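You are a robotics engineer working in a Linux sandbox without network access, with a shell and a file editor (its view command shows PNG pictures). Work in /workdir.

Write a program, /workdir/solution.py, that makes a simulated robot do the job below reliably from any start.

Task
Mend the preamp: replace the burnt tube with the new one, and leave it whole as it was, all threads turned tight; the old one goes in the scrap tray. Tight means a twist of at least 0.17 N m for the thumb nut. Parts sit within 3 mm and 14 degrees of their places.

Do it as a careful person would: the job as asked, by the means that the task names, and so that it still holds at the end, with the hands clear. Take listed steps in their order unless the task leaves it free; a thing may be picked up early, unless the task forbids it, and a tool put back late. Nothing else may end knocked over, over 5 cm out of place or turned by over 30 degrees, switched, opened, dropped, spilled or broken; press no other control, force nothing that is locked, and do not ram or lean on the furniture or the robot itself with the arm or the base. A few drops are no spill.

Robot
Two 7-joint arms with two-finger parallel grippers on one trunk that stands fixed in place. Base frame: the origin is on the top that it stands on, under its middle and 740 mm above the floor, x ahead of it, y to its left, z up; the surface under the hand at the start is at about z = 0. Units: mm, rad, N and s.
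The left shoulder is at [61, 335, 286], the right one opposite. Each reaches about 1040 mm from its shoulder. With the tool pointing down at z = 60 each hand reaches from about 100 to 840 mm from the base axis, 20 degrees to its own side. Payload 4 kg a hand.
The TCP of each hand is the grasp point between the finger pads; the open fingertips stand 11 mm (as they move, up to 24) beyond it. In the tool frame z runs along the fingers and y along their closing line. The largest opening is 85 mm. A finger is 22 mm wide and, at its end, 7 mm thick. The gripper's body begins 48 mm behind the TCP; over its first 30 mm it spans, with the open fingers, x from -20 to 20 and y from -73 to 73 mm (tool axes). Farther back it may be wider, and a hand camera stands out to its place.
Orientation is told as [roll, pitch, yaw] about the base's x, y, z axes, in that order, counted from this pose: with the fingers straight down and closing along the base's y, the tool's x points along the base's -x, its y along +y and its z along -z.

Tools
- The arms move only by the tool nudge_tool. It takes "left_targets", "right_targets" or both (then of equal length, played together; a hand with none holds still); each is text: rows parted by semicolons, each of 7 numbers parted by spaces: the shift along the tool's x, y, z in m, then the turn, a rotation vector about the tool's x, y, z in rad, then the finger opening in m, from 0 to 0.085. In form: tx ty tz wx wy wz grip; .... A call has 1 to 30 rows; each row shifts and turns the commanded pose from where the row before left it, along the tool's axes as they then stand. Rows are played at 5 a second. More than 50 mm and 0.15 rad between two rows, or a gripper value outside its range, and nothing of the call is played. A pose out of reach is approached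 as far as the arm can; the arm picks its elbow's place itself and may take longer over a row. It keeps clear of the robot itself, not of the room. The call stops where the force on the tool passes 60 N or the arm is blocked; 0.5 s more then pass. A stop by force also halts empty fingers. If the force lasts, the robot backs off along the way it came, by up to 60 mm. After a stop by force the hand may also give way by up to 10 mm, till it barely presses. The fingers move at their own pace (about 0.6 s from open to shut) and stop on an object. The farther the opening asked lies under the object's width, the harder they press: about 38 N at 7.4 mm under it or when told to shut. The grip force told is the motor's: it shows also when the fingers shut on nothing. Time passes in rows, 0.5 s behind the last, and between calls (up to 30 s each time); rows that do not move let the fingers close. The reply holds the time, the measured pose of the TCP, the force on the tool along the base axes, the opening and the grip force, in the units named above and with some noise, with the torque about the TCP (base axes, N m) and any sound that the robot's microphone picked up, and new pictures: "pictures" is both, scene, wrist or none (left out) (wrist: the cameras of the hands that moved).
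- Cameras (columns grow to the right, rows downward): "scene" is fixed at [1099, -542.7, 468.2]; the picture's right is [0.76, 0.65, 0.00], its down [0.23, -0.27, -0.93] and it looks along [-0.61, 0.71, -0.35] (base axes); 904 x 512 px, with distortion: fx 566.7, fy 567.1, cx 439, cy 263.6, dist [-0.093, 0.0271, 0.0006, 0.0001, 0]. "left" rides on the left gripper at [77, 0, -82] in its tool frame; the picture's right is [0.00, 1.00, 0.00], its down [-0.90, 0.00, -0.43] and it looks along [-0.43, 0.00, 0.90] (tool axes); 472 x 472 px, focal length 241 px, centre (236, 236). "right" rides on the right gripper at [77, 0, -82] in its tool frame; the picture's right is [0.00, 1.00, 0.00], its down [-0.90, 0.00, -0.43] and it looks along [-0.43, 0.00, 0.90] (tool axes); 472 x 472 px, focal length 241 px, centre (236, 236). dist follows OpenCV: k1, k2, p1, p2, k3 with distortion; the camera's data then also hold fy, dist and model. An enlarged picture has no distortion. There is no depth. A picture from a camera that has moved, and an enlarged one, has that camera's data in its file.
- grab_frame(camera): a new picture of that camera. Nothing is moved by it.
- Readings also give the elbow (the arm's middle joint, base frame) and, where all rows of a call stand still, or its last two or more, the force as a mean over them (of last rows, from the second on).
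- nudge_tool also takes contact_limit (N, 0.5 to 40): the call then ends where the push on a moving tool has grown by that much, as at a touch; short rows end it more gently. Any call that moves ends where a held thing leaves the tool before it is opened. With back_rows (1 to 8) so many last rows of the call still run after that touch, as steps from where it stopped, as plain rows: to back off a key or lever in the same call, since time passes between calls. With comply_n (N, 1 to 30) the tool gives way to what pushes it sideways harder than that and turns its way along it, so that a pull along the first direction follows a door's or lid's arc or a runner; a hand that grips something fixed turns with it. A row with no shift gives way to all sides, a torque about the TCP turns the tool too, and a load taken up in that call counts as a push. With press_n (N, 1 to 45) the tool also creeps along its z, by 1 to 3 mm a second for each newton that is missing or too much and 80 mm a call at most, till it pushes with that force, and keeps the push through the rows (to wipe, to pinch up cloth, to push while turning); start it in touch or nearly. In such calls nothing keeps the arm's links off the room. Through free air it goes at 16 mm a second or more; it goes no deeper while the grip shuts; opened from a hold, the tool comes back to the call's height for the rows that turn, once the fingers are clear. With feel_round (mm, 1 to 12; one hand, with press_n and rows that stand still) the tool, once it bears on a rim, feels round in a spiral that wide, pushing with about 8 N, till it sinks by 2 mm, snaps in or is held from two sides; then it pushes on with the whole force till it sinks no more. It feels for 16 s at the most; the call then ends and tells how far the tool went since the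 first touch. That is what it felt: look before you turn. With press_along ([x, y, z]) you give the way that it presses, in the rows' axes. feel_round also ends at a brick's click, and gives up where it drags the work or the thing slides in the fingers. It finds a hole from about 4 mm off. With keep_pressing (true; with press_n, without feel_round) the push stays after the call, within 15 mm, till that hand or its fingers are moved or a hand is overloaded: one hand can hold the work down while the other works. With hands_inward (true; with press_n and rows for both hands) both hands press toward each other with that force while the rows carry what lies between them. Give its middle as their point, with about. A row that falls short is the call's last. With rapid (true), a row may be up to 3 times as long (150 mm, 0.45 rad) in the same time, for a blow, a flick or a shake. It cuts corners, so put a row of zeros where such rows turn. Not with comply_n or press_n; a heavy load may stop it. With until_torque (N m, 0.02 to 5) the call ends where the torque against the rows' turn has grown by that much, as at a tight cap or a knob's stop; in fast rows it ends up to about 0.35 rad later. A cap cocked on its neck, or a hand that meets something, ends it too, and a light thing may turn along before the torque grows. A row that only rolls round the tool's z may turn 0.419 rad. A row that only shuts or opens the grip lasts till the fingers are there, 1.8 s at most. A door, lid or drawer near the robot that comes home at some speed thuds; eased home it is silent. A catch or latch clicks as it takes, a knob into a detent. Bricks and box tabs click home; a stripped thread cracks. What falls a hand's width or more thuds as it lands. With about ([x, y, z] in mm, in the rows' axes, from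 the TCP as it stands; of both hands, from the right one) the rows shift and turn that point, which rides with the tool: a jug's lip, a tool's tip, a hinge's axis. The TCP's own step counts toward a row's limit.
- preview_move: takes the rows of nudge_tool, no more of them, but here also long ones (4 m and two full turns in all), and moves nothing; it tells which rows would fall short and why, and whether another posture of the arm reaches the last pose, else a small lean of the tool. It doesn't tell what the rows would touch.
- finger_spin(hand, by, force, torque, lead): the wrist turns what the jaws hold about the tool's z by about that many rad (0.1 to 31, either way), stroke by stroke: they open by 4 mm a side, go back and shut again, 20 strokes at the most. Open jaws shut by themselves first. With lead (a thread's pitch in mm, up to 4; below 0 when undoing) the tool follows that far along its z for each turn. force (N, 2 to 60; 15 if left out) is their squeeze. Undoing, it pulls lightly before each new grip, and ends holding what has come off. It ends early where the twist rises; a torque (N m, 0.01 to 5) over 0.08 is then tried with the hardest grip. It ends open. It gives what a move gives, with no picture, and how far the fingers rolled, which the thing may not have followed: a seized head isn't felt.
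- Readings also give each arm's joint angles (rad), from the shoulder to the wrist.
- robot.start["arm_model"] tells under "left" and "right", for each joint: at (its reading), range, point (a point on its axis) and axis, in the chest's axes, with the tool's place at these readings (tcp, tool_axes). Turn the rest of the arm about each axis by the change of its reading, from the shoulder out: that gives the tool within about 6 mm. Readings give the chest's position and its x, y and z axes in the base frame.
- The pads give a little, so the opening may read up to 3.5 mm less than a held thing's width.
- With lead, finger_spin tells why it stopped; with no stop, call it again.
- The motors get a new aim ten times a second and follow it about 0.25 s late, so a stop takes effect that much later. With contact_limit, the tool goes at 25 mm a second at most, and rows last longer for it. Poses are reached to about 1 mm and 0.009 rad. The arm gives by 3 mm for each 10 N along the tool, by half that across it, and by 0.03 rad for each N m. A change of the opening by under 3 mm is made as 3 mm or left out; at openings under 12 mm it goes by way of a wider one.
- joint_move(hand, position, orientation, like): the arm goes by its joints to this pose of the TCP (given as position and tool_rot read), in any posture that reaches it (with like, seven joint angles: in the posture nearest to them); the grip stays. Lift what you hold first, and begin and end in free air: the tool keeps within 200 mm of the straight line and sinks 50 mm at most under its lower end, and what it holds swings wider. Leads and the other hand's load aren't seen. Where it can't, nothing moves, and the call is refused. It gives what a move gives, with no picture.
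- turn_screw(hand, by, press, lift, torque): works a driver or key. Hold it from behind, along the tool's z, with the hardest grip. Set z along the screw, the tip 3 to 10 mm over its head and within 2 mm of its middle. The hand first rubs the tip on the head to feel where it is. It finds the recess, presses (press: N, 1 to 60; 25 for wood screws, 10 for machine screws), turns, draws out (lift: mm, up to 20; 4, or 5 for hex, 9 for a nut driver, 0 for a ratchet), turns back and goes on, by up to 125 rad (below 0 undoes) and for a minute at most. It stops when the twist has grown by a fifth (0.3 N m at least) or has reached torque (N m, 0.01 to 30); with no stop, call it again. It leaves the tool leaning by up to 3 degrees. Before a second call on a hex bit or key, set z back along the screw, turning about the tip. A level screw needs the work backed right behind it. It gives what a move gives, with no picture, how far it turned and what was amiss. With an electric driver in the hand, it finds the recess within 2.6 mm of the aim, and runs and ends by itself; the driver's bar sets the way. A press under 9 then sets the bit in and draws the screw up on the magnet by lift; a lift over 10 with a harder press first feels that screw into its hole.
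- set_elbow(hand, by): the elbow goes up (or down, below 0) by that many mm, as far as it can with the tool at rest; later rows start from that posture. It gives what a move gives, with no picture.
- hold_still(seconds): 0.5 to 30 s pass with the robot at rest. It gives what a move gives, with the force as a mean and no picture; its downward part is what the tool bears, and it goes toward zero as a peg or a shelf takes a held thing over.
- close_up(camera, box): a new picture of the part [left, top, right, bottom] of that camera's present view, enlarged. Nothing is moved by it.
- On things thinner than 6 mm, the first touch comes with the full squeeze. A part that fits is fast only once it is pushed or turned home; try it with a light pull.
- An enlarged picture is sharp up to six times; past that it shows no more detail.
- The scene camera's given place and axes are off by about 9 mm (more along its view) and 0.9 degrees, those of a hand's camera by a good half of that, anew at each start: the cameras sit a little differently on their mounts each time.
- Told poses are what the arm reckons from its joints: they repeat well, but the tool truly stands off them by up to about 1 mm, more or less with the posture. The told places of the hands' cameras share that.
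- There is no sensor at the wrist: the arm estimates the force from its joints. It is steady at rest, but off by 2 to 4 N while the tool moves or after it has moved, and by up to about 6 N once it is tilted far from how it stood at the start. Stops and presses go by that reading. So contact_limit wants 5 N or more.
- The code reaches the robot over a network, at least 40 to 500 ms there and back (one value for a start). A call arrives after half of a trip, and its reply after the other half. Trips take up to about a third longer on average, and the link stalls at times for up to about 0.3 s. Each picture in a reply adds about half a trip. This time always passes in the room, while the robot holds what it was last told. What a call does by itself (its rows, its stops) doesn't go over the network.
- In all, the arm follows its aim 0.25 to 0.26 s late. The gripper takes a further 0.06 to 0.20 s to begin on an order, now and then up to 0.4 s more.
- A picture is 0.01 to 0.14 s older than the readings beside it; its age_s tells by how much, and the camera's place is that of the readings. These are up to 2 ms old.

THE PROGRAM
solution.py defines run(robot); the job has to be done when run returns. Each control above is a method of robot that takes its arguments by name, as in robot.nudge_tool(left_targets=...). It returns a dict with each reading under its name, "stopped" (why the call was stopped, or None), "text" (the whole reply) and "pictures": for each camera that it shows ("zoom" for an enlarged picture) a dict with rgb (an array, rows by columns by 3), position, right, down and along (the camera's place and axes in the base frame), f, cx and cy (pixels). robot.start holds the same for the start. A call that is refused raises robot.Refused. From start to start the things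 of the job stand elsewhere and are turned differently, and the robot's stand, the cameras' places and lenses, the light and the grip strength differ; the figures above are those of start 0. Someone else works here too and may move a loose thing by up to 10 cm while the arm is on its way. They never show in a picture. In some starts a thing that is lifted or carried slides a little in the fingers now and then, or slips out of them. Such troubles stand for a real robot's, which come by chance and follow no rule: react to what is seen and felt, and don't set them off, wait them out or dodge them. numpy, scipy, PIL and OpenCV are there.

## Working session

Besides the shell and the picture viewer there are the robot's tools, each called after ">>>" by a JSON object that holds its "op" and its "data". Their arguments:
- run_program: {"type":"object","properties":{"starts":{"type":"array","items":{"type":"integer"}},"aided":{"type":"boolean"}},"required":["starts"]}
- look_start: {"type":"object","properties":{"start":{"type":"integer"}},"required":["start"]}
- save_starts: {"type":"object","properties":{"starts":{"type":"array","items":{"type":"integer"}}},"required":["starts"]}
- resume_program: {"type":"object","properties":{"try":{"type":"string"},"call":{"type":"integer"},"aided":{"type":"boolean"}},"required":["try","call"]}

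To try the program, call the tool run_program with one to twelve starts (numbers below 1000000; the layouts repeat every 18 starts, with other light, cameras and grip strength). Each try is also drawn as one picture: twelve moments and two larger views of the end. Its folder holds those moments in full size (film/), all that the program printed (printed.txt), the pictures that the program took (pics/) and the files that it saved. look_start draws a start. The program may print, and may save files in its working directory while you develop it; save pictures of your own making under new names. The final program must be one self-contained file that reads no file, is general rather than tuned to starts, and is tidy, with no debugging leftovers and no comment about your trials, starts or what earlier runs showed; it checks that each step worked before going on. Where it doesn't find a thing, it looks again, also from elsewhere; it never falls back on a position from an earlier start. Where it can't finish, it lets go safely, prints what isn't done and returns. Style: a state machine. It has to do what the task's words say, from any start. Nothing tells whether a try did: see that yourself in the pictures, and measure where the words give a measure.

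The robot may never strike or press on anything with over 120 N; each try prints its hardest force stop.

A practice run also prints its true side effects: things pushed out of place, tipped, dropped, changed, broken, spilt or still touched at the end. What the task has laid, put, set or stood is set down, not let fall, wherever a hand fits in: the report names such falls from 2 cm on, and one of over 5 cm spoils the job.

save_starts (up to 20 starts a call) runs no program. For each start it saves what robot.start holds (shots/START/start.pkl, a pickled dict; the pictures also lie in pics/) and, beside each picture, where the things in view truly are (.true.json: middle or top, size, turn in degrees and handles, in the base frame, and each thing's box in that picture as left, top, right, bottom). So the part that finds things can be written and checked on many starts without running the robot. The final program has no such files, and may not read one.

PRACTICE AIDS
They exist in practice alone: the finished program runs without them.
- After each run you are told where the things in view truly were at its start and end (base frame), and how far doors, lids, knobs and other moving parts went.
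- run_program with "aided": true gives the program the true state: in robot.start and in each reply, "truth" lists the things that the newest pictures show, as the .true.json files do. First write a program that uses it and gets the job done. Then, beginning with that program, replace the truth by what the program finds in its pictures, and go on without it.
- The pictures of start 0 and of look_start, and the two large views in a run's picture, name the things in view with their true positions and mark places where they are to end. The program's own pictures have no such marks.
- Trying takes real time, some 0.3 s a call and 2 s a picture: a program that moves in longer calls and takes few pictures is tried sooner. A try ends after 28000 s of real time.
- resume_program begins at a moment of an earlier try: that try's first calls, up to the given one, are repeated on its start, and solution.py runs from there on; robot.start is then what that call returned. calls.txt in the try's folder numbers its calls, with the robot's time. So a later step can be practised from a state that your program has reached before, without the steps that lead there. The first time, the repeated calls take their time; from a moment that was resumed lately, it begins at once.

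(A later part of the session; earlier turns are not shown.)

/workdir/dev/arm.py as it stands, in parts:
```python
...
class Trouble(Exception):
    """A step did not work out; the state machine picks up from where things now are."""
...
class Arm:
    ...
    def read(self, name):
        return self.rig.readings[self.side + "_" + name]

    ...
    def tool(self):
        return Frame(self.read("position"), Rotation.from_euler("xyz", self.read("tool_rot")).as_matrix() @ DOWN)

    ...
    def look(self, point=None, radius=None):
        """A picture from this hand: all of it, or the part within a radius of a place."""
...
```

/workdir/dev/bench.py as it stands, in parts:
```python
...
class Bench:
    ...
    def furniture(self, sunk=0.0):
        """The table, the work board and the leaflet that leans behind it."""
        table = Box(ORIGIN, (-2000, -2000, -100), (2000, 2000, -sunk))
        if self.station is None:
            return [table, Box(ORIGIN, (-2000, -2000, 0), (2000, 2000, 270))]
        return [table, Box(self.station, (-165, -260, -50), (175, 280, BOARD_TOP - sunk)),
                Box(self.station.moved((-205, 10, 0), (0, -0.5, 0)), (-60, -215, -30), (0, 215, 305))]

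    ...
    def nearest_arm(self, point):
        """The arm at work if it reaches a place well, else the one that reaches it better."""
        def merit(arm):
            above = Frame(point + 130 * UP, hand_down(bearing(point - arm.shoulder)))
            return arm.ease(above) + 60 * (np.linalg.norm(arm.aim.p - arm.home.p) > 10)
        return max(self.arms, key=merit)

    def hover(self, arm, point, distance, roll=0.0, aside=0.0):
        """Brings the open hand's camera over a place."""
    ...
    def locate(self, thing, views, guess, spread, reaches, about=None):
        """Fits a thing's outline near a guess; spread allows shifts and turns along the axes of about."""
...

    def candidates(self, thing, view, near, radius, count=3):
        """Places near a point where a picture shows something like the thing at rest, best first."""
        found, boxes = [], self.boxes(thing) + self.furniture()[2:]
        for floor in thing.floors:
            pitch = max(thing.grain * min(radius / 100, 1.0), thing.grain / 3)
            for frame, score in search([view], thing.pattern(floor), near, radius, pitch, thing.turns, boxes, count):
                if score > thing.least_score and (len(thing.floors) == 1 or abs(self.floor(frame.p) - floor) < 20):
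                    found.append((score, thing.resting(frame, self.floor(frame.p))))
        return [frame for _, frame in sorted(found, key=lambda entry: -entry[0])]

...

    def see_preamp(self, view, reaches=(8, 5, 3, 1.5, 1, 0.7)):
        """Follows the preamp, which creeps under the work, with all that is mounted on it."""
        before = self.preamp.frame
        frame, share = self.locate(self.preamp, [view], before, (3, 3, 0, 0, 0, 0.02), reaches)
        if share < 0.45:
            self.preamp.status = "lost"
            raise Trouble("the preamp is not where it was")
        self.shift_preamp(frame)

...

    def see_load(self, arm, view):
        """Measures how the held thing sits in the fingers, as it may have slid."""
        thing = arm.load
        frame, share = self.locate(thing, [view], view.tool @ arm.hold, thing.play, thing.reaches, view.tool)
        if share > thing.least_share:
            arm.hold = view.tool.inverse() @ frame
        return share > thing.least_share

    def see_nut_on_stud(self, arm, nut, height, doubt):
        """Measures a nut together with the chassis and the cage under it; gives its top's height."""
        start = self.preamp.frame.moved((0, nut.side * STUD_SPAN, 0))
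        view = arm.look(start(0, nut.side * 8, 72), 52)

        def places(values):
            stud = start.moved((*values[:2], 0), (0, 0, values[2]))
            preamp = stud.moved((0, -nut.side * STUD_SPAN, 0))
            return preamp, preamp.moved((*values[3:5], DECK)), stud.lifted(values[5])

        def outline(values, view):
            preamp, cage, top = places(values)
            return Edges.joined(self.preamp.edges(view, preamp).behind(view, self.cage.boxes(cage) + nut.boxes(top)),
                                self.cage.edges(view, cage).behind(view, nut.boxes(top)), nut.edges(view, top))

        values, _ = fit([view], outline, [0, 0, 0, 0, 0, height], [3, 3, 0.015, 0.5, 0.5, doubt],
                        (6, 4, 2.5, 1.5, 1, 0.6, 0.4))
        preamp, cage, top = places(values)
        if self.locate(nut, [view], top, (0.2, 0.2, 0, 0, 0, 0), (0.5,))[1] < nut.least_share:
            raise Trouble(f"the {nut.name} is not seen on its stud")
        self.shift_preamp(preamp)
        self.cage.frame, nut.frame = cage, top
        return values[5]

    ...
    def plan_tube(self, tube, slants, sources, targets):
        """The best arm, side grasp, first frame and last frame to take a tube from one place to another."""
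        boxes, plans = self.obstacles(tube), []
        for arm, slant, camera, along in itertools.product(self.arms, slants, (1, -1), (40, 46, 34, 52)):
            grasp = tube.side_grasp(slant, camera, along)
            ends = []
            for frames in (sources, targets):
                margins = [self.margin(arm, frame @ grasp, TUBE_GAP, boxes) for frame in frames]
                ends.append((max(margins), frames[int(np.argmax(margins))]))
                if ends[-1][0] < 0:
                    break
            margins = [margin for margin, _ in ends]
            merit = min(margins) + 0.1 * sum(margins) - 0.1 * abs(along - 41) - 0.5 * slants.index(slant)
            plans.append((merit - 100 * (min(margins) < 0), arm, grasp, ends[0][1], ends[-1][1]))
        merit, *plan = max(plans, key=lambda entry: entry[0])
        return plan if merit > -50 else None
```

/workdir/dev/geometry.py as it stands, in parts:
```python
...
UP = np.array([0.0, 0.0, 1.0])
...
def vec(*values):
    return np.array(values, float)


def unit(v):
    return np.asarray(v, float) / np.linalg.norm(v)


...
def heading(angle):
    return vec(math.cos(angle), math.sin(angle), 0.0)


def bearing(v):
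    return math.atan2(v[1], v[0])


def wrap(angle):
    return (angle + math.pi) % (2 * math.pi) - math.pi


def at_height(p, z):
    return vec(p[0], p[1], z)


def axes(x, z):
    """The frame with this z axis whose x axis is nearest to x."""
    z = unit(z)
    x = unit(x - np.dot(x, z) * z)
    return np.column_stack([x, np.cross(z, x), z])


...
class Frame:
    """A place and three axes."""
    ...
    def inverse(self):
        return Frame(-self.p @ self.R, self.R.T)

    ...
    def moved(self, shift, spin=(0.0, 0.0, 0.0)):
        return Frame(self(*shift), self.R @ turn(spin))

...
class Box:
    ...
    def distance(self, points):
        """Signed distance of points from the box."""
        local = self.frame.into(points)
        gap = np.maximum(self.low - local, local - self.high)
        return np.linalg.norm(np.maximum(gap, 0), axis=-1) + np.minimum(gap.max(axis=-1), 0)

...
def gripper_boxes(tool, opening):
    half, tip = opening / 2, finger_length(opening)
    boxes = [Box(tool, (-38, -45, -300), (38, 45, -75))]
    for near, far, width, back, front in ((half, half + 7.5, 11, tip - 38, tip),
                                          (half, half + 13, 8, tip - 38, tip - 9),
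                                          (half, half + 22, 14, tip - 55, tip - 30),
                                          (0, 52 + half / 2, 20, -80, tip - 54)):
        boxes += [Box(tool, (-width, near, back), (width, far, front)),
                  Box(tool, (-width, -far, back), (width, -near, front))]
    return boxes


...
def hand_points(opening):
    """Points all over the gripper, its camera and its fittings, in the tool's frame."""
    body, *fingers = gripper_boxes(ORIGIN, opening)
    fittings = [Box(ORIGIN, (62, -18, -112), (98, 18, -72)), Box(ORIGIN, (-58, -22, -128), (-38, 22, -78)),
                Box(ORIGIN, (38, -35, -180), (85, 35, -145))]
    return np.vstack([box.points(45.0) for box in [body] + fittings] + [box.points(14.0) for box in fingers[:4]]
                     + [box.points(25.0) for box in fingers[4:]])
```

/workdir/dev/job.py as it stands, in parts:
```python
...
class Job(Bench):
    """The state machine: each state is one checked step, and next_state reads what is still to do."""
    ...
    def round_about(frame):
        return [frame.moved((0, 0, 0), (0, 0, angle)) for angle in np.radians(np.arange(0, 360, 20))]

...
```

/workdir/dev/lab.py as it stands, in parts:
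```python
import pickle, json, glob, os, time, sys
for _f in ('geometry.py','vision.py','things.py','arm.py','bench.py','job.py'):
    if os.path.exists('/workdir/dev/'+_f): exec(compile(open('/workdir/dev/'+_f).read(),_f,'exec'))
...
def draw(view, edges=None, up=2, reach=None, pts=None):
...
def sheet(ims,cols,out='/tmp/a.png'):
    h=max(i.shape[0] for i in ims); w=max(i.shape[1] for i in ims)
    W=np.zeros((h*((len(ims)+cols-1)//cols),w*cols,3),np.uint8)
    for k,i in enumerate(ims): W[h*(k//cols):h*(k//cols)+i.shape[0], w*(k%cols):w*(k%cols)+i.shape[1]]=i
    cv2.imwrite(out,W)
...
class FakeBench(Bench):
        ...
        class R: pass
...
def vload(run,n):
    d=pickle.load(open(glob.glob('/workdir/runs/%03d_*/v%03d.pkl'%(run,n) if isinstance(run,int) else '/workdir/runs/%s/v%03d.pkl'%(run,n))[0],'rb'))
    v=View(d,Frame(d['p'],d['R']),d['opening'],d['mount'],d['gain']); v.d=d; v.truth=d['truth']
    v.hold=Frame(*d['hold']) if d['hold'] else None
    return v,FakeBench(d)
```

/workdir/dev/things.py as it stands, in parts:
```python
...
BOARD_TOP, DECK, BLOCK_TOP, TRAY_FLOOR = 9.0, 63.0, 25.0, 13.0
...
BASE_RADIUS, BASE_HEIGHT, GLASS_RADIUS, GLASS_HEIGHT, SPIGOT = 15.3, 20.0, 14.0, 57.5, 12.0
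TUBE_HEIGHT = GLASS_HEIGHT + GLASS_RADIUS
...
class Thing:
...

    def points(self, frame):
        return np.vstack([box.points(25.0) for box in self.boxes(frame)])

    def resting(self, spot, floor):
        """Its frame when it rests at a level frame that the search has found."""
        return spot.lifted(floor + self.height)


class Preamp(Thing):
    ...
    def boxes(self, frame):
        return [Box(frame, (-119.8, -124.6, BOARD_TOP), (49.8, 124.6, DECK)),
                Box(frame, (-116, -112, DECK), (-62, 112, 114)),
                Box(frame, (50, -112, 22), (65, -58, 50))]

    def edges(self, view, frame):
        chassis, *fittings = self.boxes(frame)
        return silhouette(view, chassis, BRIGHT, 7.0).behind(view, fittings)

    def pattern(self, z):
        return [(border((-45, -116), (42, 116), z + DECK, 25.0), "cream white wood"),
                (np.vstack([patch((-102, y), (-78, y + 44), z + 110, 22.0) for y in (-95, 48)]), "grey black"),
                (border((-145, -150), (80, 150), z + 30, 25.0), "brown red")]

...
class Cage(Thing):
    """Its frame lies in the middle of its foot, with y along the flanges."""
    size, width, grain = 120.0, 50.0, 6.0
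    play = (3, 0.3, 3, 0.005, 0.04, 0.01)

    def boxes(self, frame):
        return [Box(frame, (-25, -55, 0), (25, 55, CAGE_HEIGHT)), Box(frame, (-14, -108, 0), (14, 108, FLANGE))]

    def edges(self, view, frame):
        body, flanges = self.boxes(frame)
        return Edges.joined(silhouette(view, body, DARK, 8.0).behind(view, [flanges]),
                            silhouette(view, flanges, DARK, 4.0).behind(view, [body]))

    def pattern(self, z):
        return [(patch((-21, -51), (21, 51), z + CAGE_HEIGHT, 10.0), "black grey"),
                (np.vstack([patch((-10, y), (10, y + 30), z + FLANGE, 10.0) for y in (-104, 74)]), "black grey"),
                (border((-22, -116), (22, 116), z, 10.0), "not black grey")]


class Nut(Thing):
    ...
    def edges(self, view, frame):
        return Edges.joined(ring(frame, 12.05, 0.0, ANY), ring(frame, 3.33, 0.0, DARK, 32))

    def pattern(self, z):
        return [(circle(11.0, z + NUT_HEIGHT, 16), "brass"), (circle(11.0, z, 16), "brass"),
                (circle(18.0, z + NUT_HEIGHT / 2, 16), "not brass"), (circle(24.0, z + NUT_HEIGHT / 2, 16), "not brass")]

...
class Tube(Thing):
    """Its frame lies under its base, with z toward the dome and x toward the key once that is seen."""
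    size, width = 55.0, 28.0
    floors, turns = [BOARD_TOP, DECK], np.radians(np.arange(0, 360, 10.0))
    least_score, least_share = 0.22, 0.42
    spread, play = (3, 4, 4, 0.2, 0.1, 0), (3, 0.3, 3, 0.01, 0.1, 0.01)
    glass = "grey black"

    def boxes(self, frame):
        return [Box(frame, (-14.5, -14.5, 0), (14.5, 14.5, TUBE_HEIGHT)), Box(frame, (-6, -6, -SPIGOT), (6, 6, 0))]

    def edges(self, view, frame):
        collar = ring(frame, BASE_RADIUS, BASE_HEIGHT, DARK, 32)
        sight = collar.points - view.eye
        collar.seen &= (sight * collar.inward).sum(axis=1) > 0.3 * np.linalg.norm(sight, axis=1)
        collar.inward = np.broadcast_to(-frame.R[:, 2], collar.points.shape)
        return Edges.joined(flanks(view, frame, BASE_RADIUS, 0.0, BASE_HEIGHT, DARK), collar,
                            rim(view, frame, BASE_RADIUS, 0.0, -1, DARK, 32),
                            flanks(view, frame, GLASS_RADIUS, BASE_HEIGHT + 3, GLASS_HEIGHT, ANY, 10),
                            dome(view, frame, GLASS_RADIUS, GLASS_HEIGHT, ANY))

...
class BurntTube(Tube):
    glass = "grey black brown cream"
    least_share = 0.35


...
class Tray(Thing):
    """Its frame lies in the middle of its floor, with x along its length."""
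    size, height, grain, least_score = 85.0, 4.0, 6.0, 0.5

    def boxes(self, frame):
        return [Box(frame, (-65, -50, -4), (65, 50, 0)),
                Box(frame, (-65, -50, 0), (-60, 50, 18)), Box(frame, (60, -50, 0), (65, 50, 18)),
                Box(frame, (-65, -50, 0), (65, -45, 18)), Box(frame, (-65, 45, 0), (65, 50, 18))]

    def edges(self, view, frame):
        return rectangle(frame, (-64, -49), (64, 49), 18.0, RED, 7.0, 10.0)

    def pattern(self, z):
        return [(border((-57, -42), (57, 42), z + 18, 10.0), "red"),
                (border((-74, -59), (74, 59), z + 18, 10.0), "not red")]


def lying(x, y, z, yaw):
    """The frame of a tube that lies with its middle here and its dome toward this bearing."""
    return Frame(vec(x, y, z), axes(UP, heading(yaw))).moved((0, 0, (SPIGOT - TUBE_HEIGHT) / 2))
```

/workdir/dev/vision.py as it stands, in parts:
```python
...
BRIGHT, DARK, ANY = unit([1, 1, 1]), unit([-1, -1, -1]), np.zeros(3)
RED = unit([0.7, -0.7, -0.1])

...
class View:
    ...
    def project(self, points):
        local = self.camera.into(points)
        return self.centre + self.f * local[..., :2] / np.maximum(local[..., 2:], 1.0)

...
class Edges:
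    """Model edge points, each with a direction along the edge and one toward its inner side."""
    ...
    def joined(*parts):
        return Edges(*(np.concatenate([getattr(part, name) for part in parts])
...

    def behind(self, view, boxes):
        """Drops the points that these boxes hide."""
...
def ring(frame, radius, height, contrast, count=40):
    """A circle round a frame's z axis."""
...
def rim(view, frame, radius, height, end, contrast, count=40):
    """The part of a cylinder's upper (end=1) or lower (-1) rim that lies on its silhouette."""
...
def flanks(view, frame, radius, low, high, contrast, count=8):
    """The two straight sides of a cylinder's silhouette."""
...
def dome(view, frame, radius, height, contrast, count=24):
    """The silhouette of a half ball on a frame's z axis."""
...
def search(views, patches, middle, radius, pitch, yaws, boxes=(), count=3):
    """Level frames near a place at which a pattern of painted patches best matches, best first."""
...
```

View /tmp/a.png

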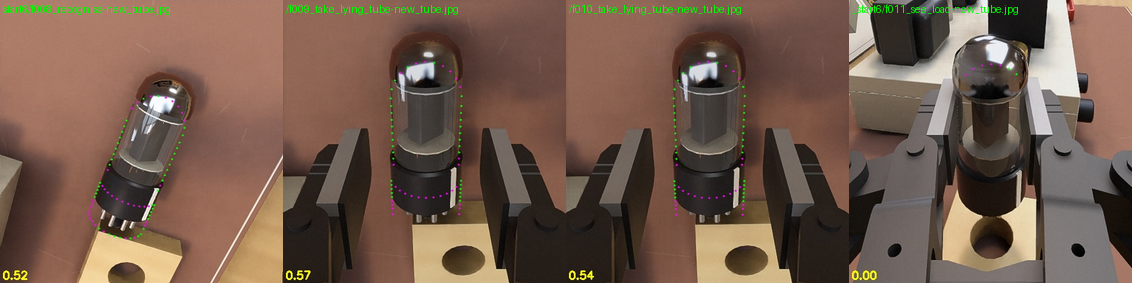

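```bash
cd /workdir/dev; git init -q . 2>/dev/null; git add *.py *.md *.sh >/dev/null 2>&1; git -c user.name=a -c user.email=a@b commit -qm "first draft" ; python3 - <<'E'
import re
def sub(f,a,b,n=1):
    s=open(f).read(); assert s.count(a)>=1,(f,a); open(f,'w').write(s.replace(a,b) if n==0 else s.replace(a,b,n))
def between(f,a,b,new):
    s=open(f).read(); i=s.index(a); j=s.index(b,i); open(f,'w').write(s[:i]+new+s[j:])
# geometry
sub('geometry.py',"""    boxes = [Box(tool, (-38, -45, -300), (38, 45, -75))]""","""    boxes = [Box(tool, (-38, -45, -300), (38, 45, -75)), Box(tool, (-20, -40, -80), (20, 40, -47))]""")
sub('geometry.py',"(0, 52 + half / 2, 20, -80, tip - 54)","(12, 52 + half / 2, 20, -80, tip - 54)")
sub('geometry.py',"body, *fingers = gripper_boxes","body, palm, *fingers = gripper_boxes")
sub('geometry.py',"for box in fingers[4:]])","for box in fingers[4:] + [palm]])")
# things
sub('things.py','''    def resting(self, spot, floor):
        """Its frame when it rests at a level frame that the search has found."""''','''    def variants(self, frame):
        """Frames that a rough search may confuse with this one."""
        return [frame]

    def resting(self, spot, floor):
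        """Its frame when it rests at a level frame that the search has found."""''')
sub('things.py','''        return Edges.joined(ring(frame, 12.05, 0.0, ANY), ring(frame, 3.33, 0.0, DARK, 32))
''','''        return Edges.joined(ring(frame, 12.05, 0.0, ANY), ring(frame, 3.33, 0.0, DARK, 32))

    def variants(self, frame):
        return [frame] + [frame.moved(3.5 * heading(k * math.pi / 3)) for k in range(6)]
''')
sub('things.py','''    def resting(self, spot, floor):
        return lying(''','''    def variants(self, frame):
        flipped = frame.moved((0, 0, TUBE_HEIGHT - SPIGOT), (math.pi, 0, 0))
        return [start.moved((0, 0, along)) for start in (frame, flipped) for along in (0, -7, 7, -14, 14)]

    def resting(self, spot, floor):
        return lying(''')
sub('things.py',"least_score, least_share = 0.22, 0.42","least_score, least_share = 0.22, 0.5")
sub('things.py',"    least_share = 0.35","    least_share = 0.42")
sub('things.py',"(-64, -49), (64, 49), 18.0","(-64.8, -49.5), (64.8, 49.5), 18.0")
sub('things.py',"""    size, height, grain, least_score = 85.0, 4.0, 6.0, 0.5
""","""    size, height, grain, least_score, reaches = 85.0, 4.0, 6.0, 0.5, (6, 4, 2.5, 2)
""")
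sub('things.py',"""    size, width, grain = 120.0, 50.0, 6.0
""","""    size, width, grain, floors = 120.0, 50.0, 6.0, [BOARD_TOP, DECK]
""")
# bench
between('bench.py','    def candidates(','    def see_preamp(','''    def best_fit(self, thing, view, guesses, spread, about=None):
        """The best of the fits from several guesses; the first guess is the likeliest."""
        fits = []
        for guess in guesses:
            frame, share = self.locate(thing, [view], guess, spread, thing.reaches, about)
            fits.append((share + 0.06 * (not fits), frame, share))
            if share > 0.88:
                break
        return max(fits, key=lambda entry: entry[0])[1:]

    def candidates(self, thing, view, near, radius, count):
        """Free places near a point where a picture shows something like the thing at rest, best first."""
        found, others = [], self.boxes(thing)
        pitch = thing.grain * np.clip(radius / 100, 1 / 3, 1)
        for floor in thing.floors:
            for spot, score in search([view], thing.pattern(floor), near, radius, pitch, thing.turns,
                                      others + self.furniture()[2:], 6):
                frame = thing.resting(spot, self.floor(spot.p))
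                inside = thing.middle(frame) + 0.6 * (thing.points(frame, 6.0) - thing.middle(frame))
                free = all(box.distance(inside).min() > 0 for box in others)
                if score > thing.least_score and abs(self.floor(spot.p) - floor) < 20 and free:
                    found.append((score, frame))
        return [frame for _, frame in sorted(found, key=lambda entry: -entry[0])][:count]

    def recognise(self, thing, view, near, radius=25.0):
        """Fixes a thing's place if this close picture shows it near a point."""
        for guess in self.candidates(thing, view, near, radius, 1):
            frame, share = self.best_fit(thing, view, thing.variants(guess), thing.spread)
            if share > thing.least_share:
                thing.frame = frame
                return True
        return False

    def find(self, thing, near):
        """Looks for a thing round a place and then all over the bench; gives the close picture of it."""
        before, thing.frame = thing.frame, None
        spots = [(0, -200), (0, 200), (110, 0), (0, -420), (0, 420), (-130, -150), (-130, 150), (200, -250), (200, 250)]
        spots = sorted((self.station(u, v, 20) for u, v in spots), key=lambda spot: np.linalg.norm(spot - near))
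        try:
            for index, spot in enumerate([at_height(near, 20)] + spots):
                arm = self.nearest_arm(spot)
                self.hover(arm, spot, thing.survey_height, roll=(0.0, 0.9, -0.9)[index % 3])
                for guess in self.candidates(thing, arm.look(), spot, 240, 2):
                    middle = thing.middle(guess)
                    arm = self.nearest_arm(middle)
                    self.hover(arm, middle, 1.8 * thing.size)
                    view = arm.look(middle, thing.size + 15)
                    if self.recognise(thing, view, middle):
                        return view
            raise Trouble(f"the {thing.name} is nowhere to be seen")
        finally:
            thing.frame = thing.frame or before

''')
between('bench.py','    def see_load(','    def see_nut_on_stud','''    def see_load(self, arm, view):
        """Measures how the held thing sits in the fingers, as it may have slid."""
        thing = arm.load
        slides = [(0, 0, 0), (0, 6, 0), (0, 12, 0), (0, 18, 0), (7, 0, 0), (-7, 0, 0), (14, 0, 0), (-14, 0, 0),
                  (0, 0, 0.25), (0, 0, -0.25)]
        guesses = [view.tool.moved((x, 0, z), (0, tilt, 0)) @ arm.hold for x, z, tilt in slides]
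        frame, share = self.best_fit(thing, view, guesses, thing.play, view.tool)
        if share > thing.least_share:
            arm.hold = view.tool.inverse() @ frame

''')
sub('things.py',"""    def points(self, frame):
        return np.vstack([box.points(25.0) for""","""    def points(self, frame, pitch=25.0):
        return np.vstack([box.points(pitch) for""")
sub('bench.py',"(1, -1), (40, 46, 34, 52)):","(1, -1), (40, 46, 34, 52, 27, 20, 14, 8)):")
E
cat > t3.py <<'E'
exec(open('/workdir/dev/lab.py').read())
import ast
for s in range(18,26):
    r='027_start%d'%s; L=open('/workdir/runs/%s/log.txt'%r).read().split('\n')
    T=ast.literal_eval([l for l in L if l.startswith('TUBE')][0][5:]); m=vec(*T['centre'])
    out=''
    for n,(u,vv) in zip([int(l.split()[1]) for l in L if l.startswith('WIDE')],((0,-200),(0,-420),(0,200))):
        v,b=vload(r,n); t=time.time(); c=b.candidates(b.new,v,b.station(u,vv,20),240,3)
        out+=' %s'%[round(np.linalg.norm((b.new.middle(f)-m)[:2])) for f in c]
    out+=' t%.1f'%(time.time()-t)
    for n in [int(l.split()[1]) for l in L if l.startswith('CLOSE')]:
        v,b=vload(r,n); t=time.time(); g=b.candidates(b.new,v,m+vec(6,-5,0),25,1)
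        if not g: out+=' | none'; continue
        f,sh=b.best_fit(b.new,v,b.new.variants(g[0]),b.new.spread)
        out+=' | %s %.0f tilt%.0f %.2f t%.1f'%((f(0,0,29.75)-m).round(1),math.degrees(bearing(f.R[:,2])),math.degrees(math.acos(f.R[2,2])),sh,time.time()-t)
    t=time.time(); b.new.frame=Frame(f.p,axes(UP,f.R[:,2]))
    p=b.plan_tube(b.new,[1.3,1.05,1.57],[b.new.frame],Job.round_about(b.block.frame))
    print(s,T['tilt'],out,p and (p[0].side,p[1].p.round()),'%.1f'%(time.time()-t))
E
python3 t3.py | sed 's/  */ /g'
```

```text
18 92 [5] [8] [] t0.5 | [2. 0.1 1.1] -4 tilt95 0.62 t0.8 | [ 0.9 0. -0.8] -4 tilt93 0.75 t0.8 | [1.2 0.1 0. ] -4 tilt91 0.71 t0.8 ('right', array([13., 0., 50.])) 0.1
19 83 [3] [4] [] t0.4 | [-1.2 0.7 -1.7] 101 tilt86 0.87 t0.8 | [-0.6 0.7 -1.8] 100 tilt88 0.83 t0.8 | [-0.5 -0.2 -1.2] 100 tilt88 0.83 t0.8 ('right', array([13., 0., 44.])) 0.6
20 92 [7] [8] [] t0.5 | [-1.1 -1.2 -1.7] -90 tilt92 0.70 t0.8 | [-0.5 -1.1 -1.5] -91 tilt92 0.86 t0.8 | [-1.7 0.2 -3.5] -92 tilt97 0.76 t0.8 None 0.1
21 92 [4, 198] [11, 37] [] t0.5 | [-1.3 0.7 -0.7] 136 tilt91 0.76 t0.8 | [ 0.2 -0.5 -2.2] 137 tilt96 0.84 t0.8 | [-1. 1.8 -1.6] 137 tilt91 0.77 t0.8 ('right', array([13., 0., 48.])) 0.5
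22 92 [] [10] [] t0.5 | [ 1. 0.1 -0.1] -4 tilt95 0.78 t0.8 | [ 0.2 -0.5 -0.8] -5 tilt94 0.81 t0.8 | [ 1.2 -2.8 0.8] 0 tilt90 0.47 t0.8 ('right', array([13., 0., 44.])) 0.2
23 92 [7, 42] [9] [] t0.5 | [ 4.2 -1.9 -1.3] -99 tilt90 0.59 t0.8 | [ 1.4 -0.5 -0.5] -99 tilt92 0.85 t0.9 | [ 3.1 -3.9 1.2] 82 tilt90 0.54 t0.9 ('right', array([11., 0., 46.])) 0.2
24 93 [8] [7] [] t0.5 | [ 2.4 -0.9 0.4] -1 tilt92 0.71 t0.9 | [ 1.3 -2. -3.4] -0 tilt92 0.68 t0.8 | [-4. 0.4 -3.3] -1 tilt95 0.54 t0.9 ('right', array([13., 0., 18.])) 0.2
25 92 [9, 38] [8] [] t0.5 | [ 0.7 0.2 -1.2] 4 tilt96 0.80 t0.9 | [ 0.4 -0.1 -1.7] 3 tilt94 0.72 t0.9 | [ 1.9 -4.2 -0.8] 4 tilt91 0.41 t0.9 ('right', array([13., 0., 31.])) 0.2bash: git: command not found
```

```bash
cd /workdir/dev; cat > t2.py <<'E'
exec(open('/workdir/dev/lab.py').read())
import ast
ims=[]
for s,k in ((22,2),(23,2),(24,2),(25,2),(23,0),(18,0),(24,1),(20,2)):
    r='027_start%d'%s; L=open('/workdir/runs/%s/log.txt'%r).read().split('\n')
    T=ast.literal_eval([l for l in L if l.startswith('TUBE')][0][5:]); m=vec(*T['centre'])
    n=[int(l.split()[1]) for l in L if l.startswith('CLOSE')][k]
    v,b=vload(r,n); g=b.candidates(b.new,v,m+vec(6,-5,0),25,1)
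    f,sh=b.best_fit(b.new,v,b.new.variants(g[0]),b.new.spread)
    im=draw(v,b.new.edges(v,f).behind(v,b.boxes(b.new)),1,0.7,pts=m); c=v.project(m).astype(int); c=np.clip(c,165,472-165)
    ims.append(im[c[1]-165:c[1]+165,c[0]-165:c[0]+165])
sheet(ims,4)
E
python3 t2.py
```

```text
(no output)
```

View /tmp/a.png

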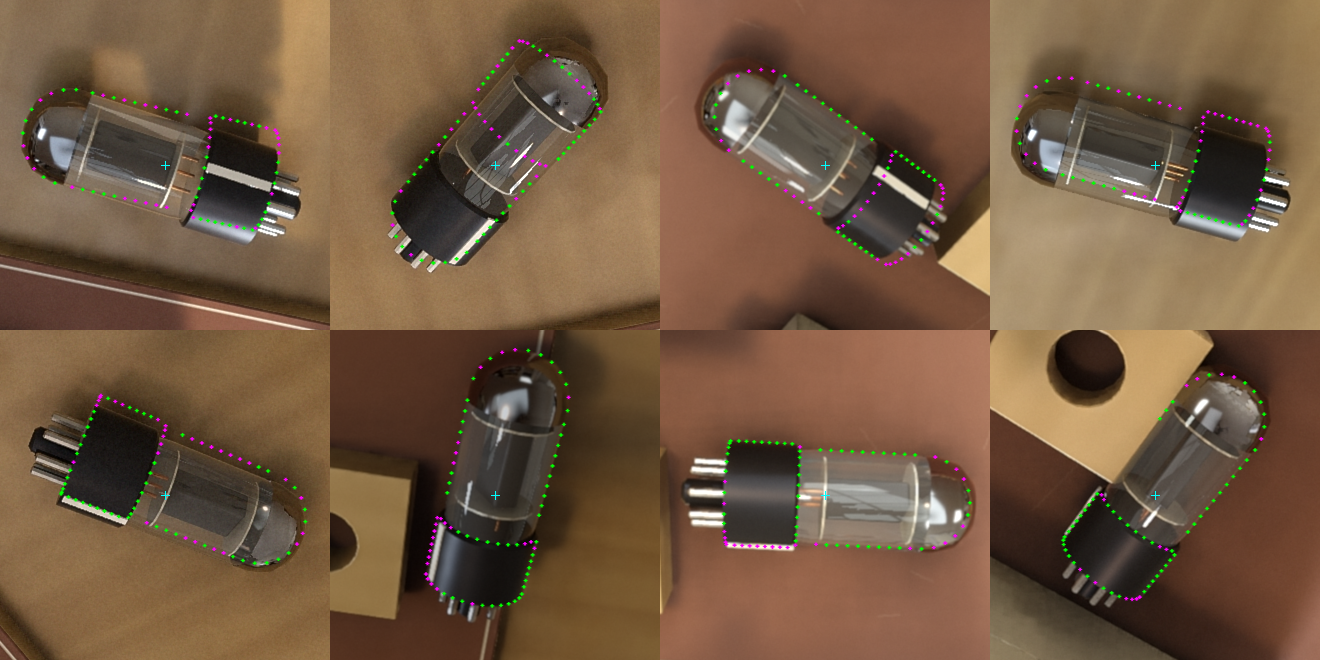

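```bash
cd /workdir/dev; cat > ed.py <<'E'
def sub(f,a,b,n=1):
    s=open(f).read(); assert s.count(a)>=1,(f,a); open(f,'w').write(s.replace(a,b) if n==0 else s.replace(a,b,n))
def between(f,a,b,new):
    s=open(f).read(); i=s.index(a); j=s.index(b,i); open(f,'w').write(s[:i]+new+s[j:])
E
python3 - <<'E'
from ed import *
sub('vision.py',"RED = unit([0.7, -0.7, -0.1])","RED, COOL = unit([0.7, -0.7, -0.1]), vec(-1.0, 0.0, 1.0)")
sub('things.py',"""        return Edges.joined(flanks(view, frame, BASE_RADIUS, 0.0, BASE_HEIGHT, DARK), collar,
                            rim(view, frame, BASE_RADIUS, 0.0, -1, DARK, 32),
                            flanks(view, frame, GLASS_RADIUS, BASE_HEIGHT + 3, GLASS_HEIGHT, ANY, 10),""","""        base, glass = (COOL, COOL) if abs(frame.R[2, 2]) < 0.5 else (DARK, ANY)
        return Edges.joined(flanks(view, frame, BASE_RADIUS, 0.0, BASE_HEIGHT, base), collar,
                            rim(view, frame, BASE_RADIUS, 0.0, -1, DARK, 32),
                            flanks(view, frame, GLASS_RADIUS, BASE_HEIGHT + 3, GLASS_HEIGHT, glass, 10),""")
sub('things.py',"""        return [start.moved((0, 0, along)) for start in (frame, flipped) for along in (0, -7, 7, -14, 14)]""","""        shifts = [(0, 0), (0, -7), (0, 7), (4, 0), (-4, 0), (0, -14), (0, 14)]
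        return [start.moved((0, across, along)) for start in (frame, flipped) for across, along in shifts]""")
sub('things.py',"spread, play = (3, 4, 4, 0.2, 0.1, 0)","spread, play = (1.5, 4, 4, 0.2, 0.04, 0)")
E
python3 t3.py | sed 's/  */ /g'
```

```text
18 92 [5] [8] [] t0.6 | [ 1.1 0. -1.7] -3 tilt91 0.41 t1.1 | [1.5 0.5 0.7] -3 tilt91 0.72 t1.2 | [ 1.2 -0.4 0.3] -3 tilt91 0.44 t1.2 ('right', array([13., 0., 50.])) 0.1
19 83 [3] [4] [] t0.6 | [-2. -0.2 -3.9] 101 tilt89 0.63 t1.1 | [-0.5 -0.3 -3.4] 100 tilt89 0.68 t1.2 | [-0.6 0.3 -2.8] 100 tilt88 0.53 t1.2 ('right', array([13., 0., 44.])) 0.6
20 92 [7] [8] [] t0.6 | [-0.4 -1.3 -1.1] -89 tilt92 0.64 t1.1 | [-0.6 -1.3 -1.5] -91 tilt91 0.67 t1.1 | [-0.5 -0.6 -1.3] -89 tilt91 0.45 t1.1 None 0.1
21 92 [4, 198] [11, 37] [] t0.6 | [-1.3 0.8 -1. ] 136 tilt91 0.57 t1.2 | [-0.7 1. -0.2] 136 tilt91 0.57 t1.1 | [-0.9 1.9 -1.5] 136 tilt91 0.58 t1.1 ('right', array([13., 0., 48.])) 0.7
22 92 [] [10] [] t0.5 | [ 1.3 0.2 -0.8] -5 tilt92 0.45 t1.1 | [1.2 0.1 1.1] -4 tilt91 0.64 t1.2 | [ 1.5 -0.7 1.7] -5 tilt91 0.50 t1.1 ('right', array([13., 0., 44.])) 0.2
23 92 [7, 42] [9] [] t0.5 | [ 1.9 -1.6 0.5] -98 tilt89 0.64 t1.3 | [ 1. -0.8 -1.6] -100 tilt91 0.70 t1.2 | [ 1.4 -2.2 -0.5] -99 tilt90 0.52 t1.2 ('right', array([13., 0., 44.])) 0.5
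24 93 [8] [7] [] t0.5 | [ 2.3 -1.1 -0.5] -1 tilt91 0.52 t1.3 | [ 2. -1. 1.] 1 tilt90 0.74 t1.2 | [-5.2 0. -1.1] -2 tilt90 0.33 t1.2 ('right', array([11., 0., 52.])) 0.3
25 92 [9, 38] [8] [] t0.6 | [ 2.3 0.3 -0.4] 4 tilt90 0.49 t1.2 | [1.5 1. 1.1] 4 tilt91 0.63 t1.2 | [ 2.2 -2.2 0.3] -2 tilt91 0.32 t1.2 ('right', array([13., 0., 44.])) 0.2
```

```bash
cd /workdir/dev; cat > t3.py <<'E'
exec(open('/workdir/dev/lab.py').read())
import ast
from multiprocessing import Pool
CASES=[]
for s in range(18,26):
    r='027_start%d'%s; L=open('/workdir/runs/%s/log.txt'%r).read().split('\n')
    T=ast.literal_eval([l for l in L if l.startswith('TUBE')][0][5:]); m=vec(*T['centre'])
    CASES+=[(r,int(l.split()[1]),m) for l in L if l.startswith('CLOSE')]
H={18:-3,19:100,20:-90,21:136,22:-4.5,23:-99,24:-1,25:4}
def one(c):
    r,n,m=c; v,b=vload(r,n); g=b.candidates(b.new,v,m+vec(6,-5,0),25,1)
    f,sh=b.best_fit(b.new,v,b.new.variants(g[0]),b.new.spread)
    e=f(0,0,29.75)-m; h=math.radians(H[int(r[-2:])])
    false=b.best_fit(b.new,v,[f.moved((0,0,59.5),(math.pi,0,0)),f.moved((0,0,14))],b.new.spread)
    fe=np.linalg.norm(false[0].p-f.p)
    return sh, e@heading(h), e@heading(h+math.pi/2), math.degrees(wrap(bearing(f.R[:,2])-h)), false[1] if fe>6 else 0
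def test(name):
    with Pool(8) as p: R=np.array(p.map(one,CASES))
    print(name,'share min %.2f mean %.2f'%(R[:,0].min(),R[:,0].mean()),'max err',abs(R[:,1:4]).max(0),'rms',R[:,1:4].std(0),'false max %.2f'%R[:,4].max(), 'gap min %.2f'%(R[:,0]-R[:,4]).min())
def variant(base,glass,rm,dm):
    def edges(self, view, frame):
        collar = ring(frame, BASE_RADIUS, BASE_HEIGHT, DARK, 32)
        sight = collar.points - view.eye
        collar.seen &= (sight * collar.inward).sum(axis=1) > 0.3 * np.linalg.norm(sight, axis=1)
        collar.inward = np.broadcast_to(-frame.R[:, 2], collar.points.shape)
        return Edges.joined(flanks(view, frame, BASE_RADIUS, 0.0, BASE_HEIGHT, base), collar, rim(view, frame, BASE_RADIUS, 0.0, -1, rm, 32),
                            flanks(view, frame, GLASS_RADIUS, BASE_HEIGHT + 3, GLASS_HEIGHT, glass, 10), dome(view, frame, GLASS_RADIUS, GLASS_HEIGHT, dm))
    Tube.edges=edges
if __name__=='__main__':
  for re in ((6,4,2.5,1.5,1,0.7),(6,4,2.5,1.5,1.5)):
    Tube.reaches=re
    for nm,a in dict(old=(DARK,ANY,DARK,ANY),cool=(COOL,COOL,DARK,ANY),coolbase=(COOL,ANY,DARK,ANY),any=(ANY,ANY,DARK,ANY),cool2=(2*COOL,2*COOL,DARK,ANY),cool3=(2*COOL,2*COOL,DARK,DARK)).items():
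        variant(*a); test(nm+str(re[-1]))
E
OMP_NUM_THREADS=1 python3 t3.py; nproc
```

```text
old0.7 share min 0.42 mean 0.71 max err [5.54 4.65 5.09] rms [1.55 1.39 1.29] false max 0.54 gap min 0.03
cool0.7 share min 0.32 mean 0.56 max err [5.16 2.33 6.42] rms [1.44 0.99 1.49] false max 0.46 gap min -0.02
coolbase0.7 share min 0.37 mean 0.69 max err [6.24 2.61 6.93] rms [1.68 1.02 1.6 ] false max 0.49 gap min -0.03
any0.7 share min 0.39 mean 0.73 max err [5.57 4.7  1.52] rms [1.53 1.32 0.72] false max 0.51 gap min 0.02
cool20.7 share min 0.46 mean 0.65 max err [4.97 1.96 1.76] rms [1.38 0.8  0.84] false max 0.51 gap min 0.03
cool30.7 share min 0.46 mean 0.62 max err [2.21 2.13 2.3 ] rms [0.6  0.92 0.9 ] false max 0.48 gap min 0.11
old1.5 share min 0.57 mean 0.83 max err [5.72 4.45 4.81] rms [1.51 1.37 1.26] false max 0.63 gap min 0.04
cool1.5 share min 0.43 mean 0.68 max err [5.17 2.43 6.72] rms [1.43 0.97 1.6 ] false max 0.52 gap min 0.10
coolbase1.5 share min 0.49 mean 0.82 max err [6.01 2.52 6.93] rms [1.56 1.03 1.63] false max 0.62 gap min 0.05
any1.5 share min 0.56 mean 0.84 max err [5.67 4.44 1.99] rms [1.5  1.26 0.85] false max 0.65 gap min 0.02
cool21.5 share min 0.57 mean 0.80 max err [4.89 1.94 1.76] rms [1.34 0.8  0.81] false max 0.63 gap min 0.04
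cool31.5 share min 0.66 mean 0.80 max err [2.95 2.01 2.83] rms [0.62 0.82 0.96] false max 0.65 gap min 0.10
2
```

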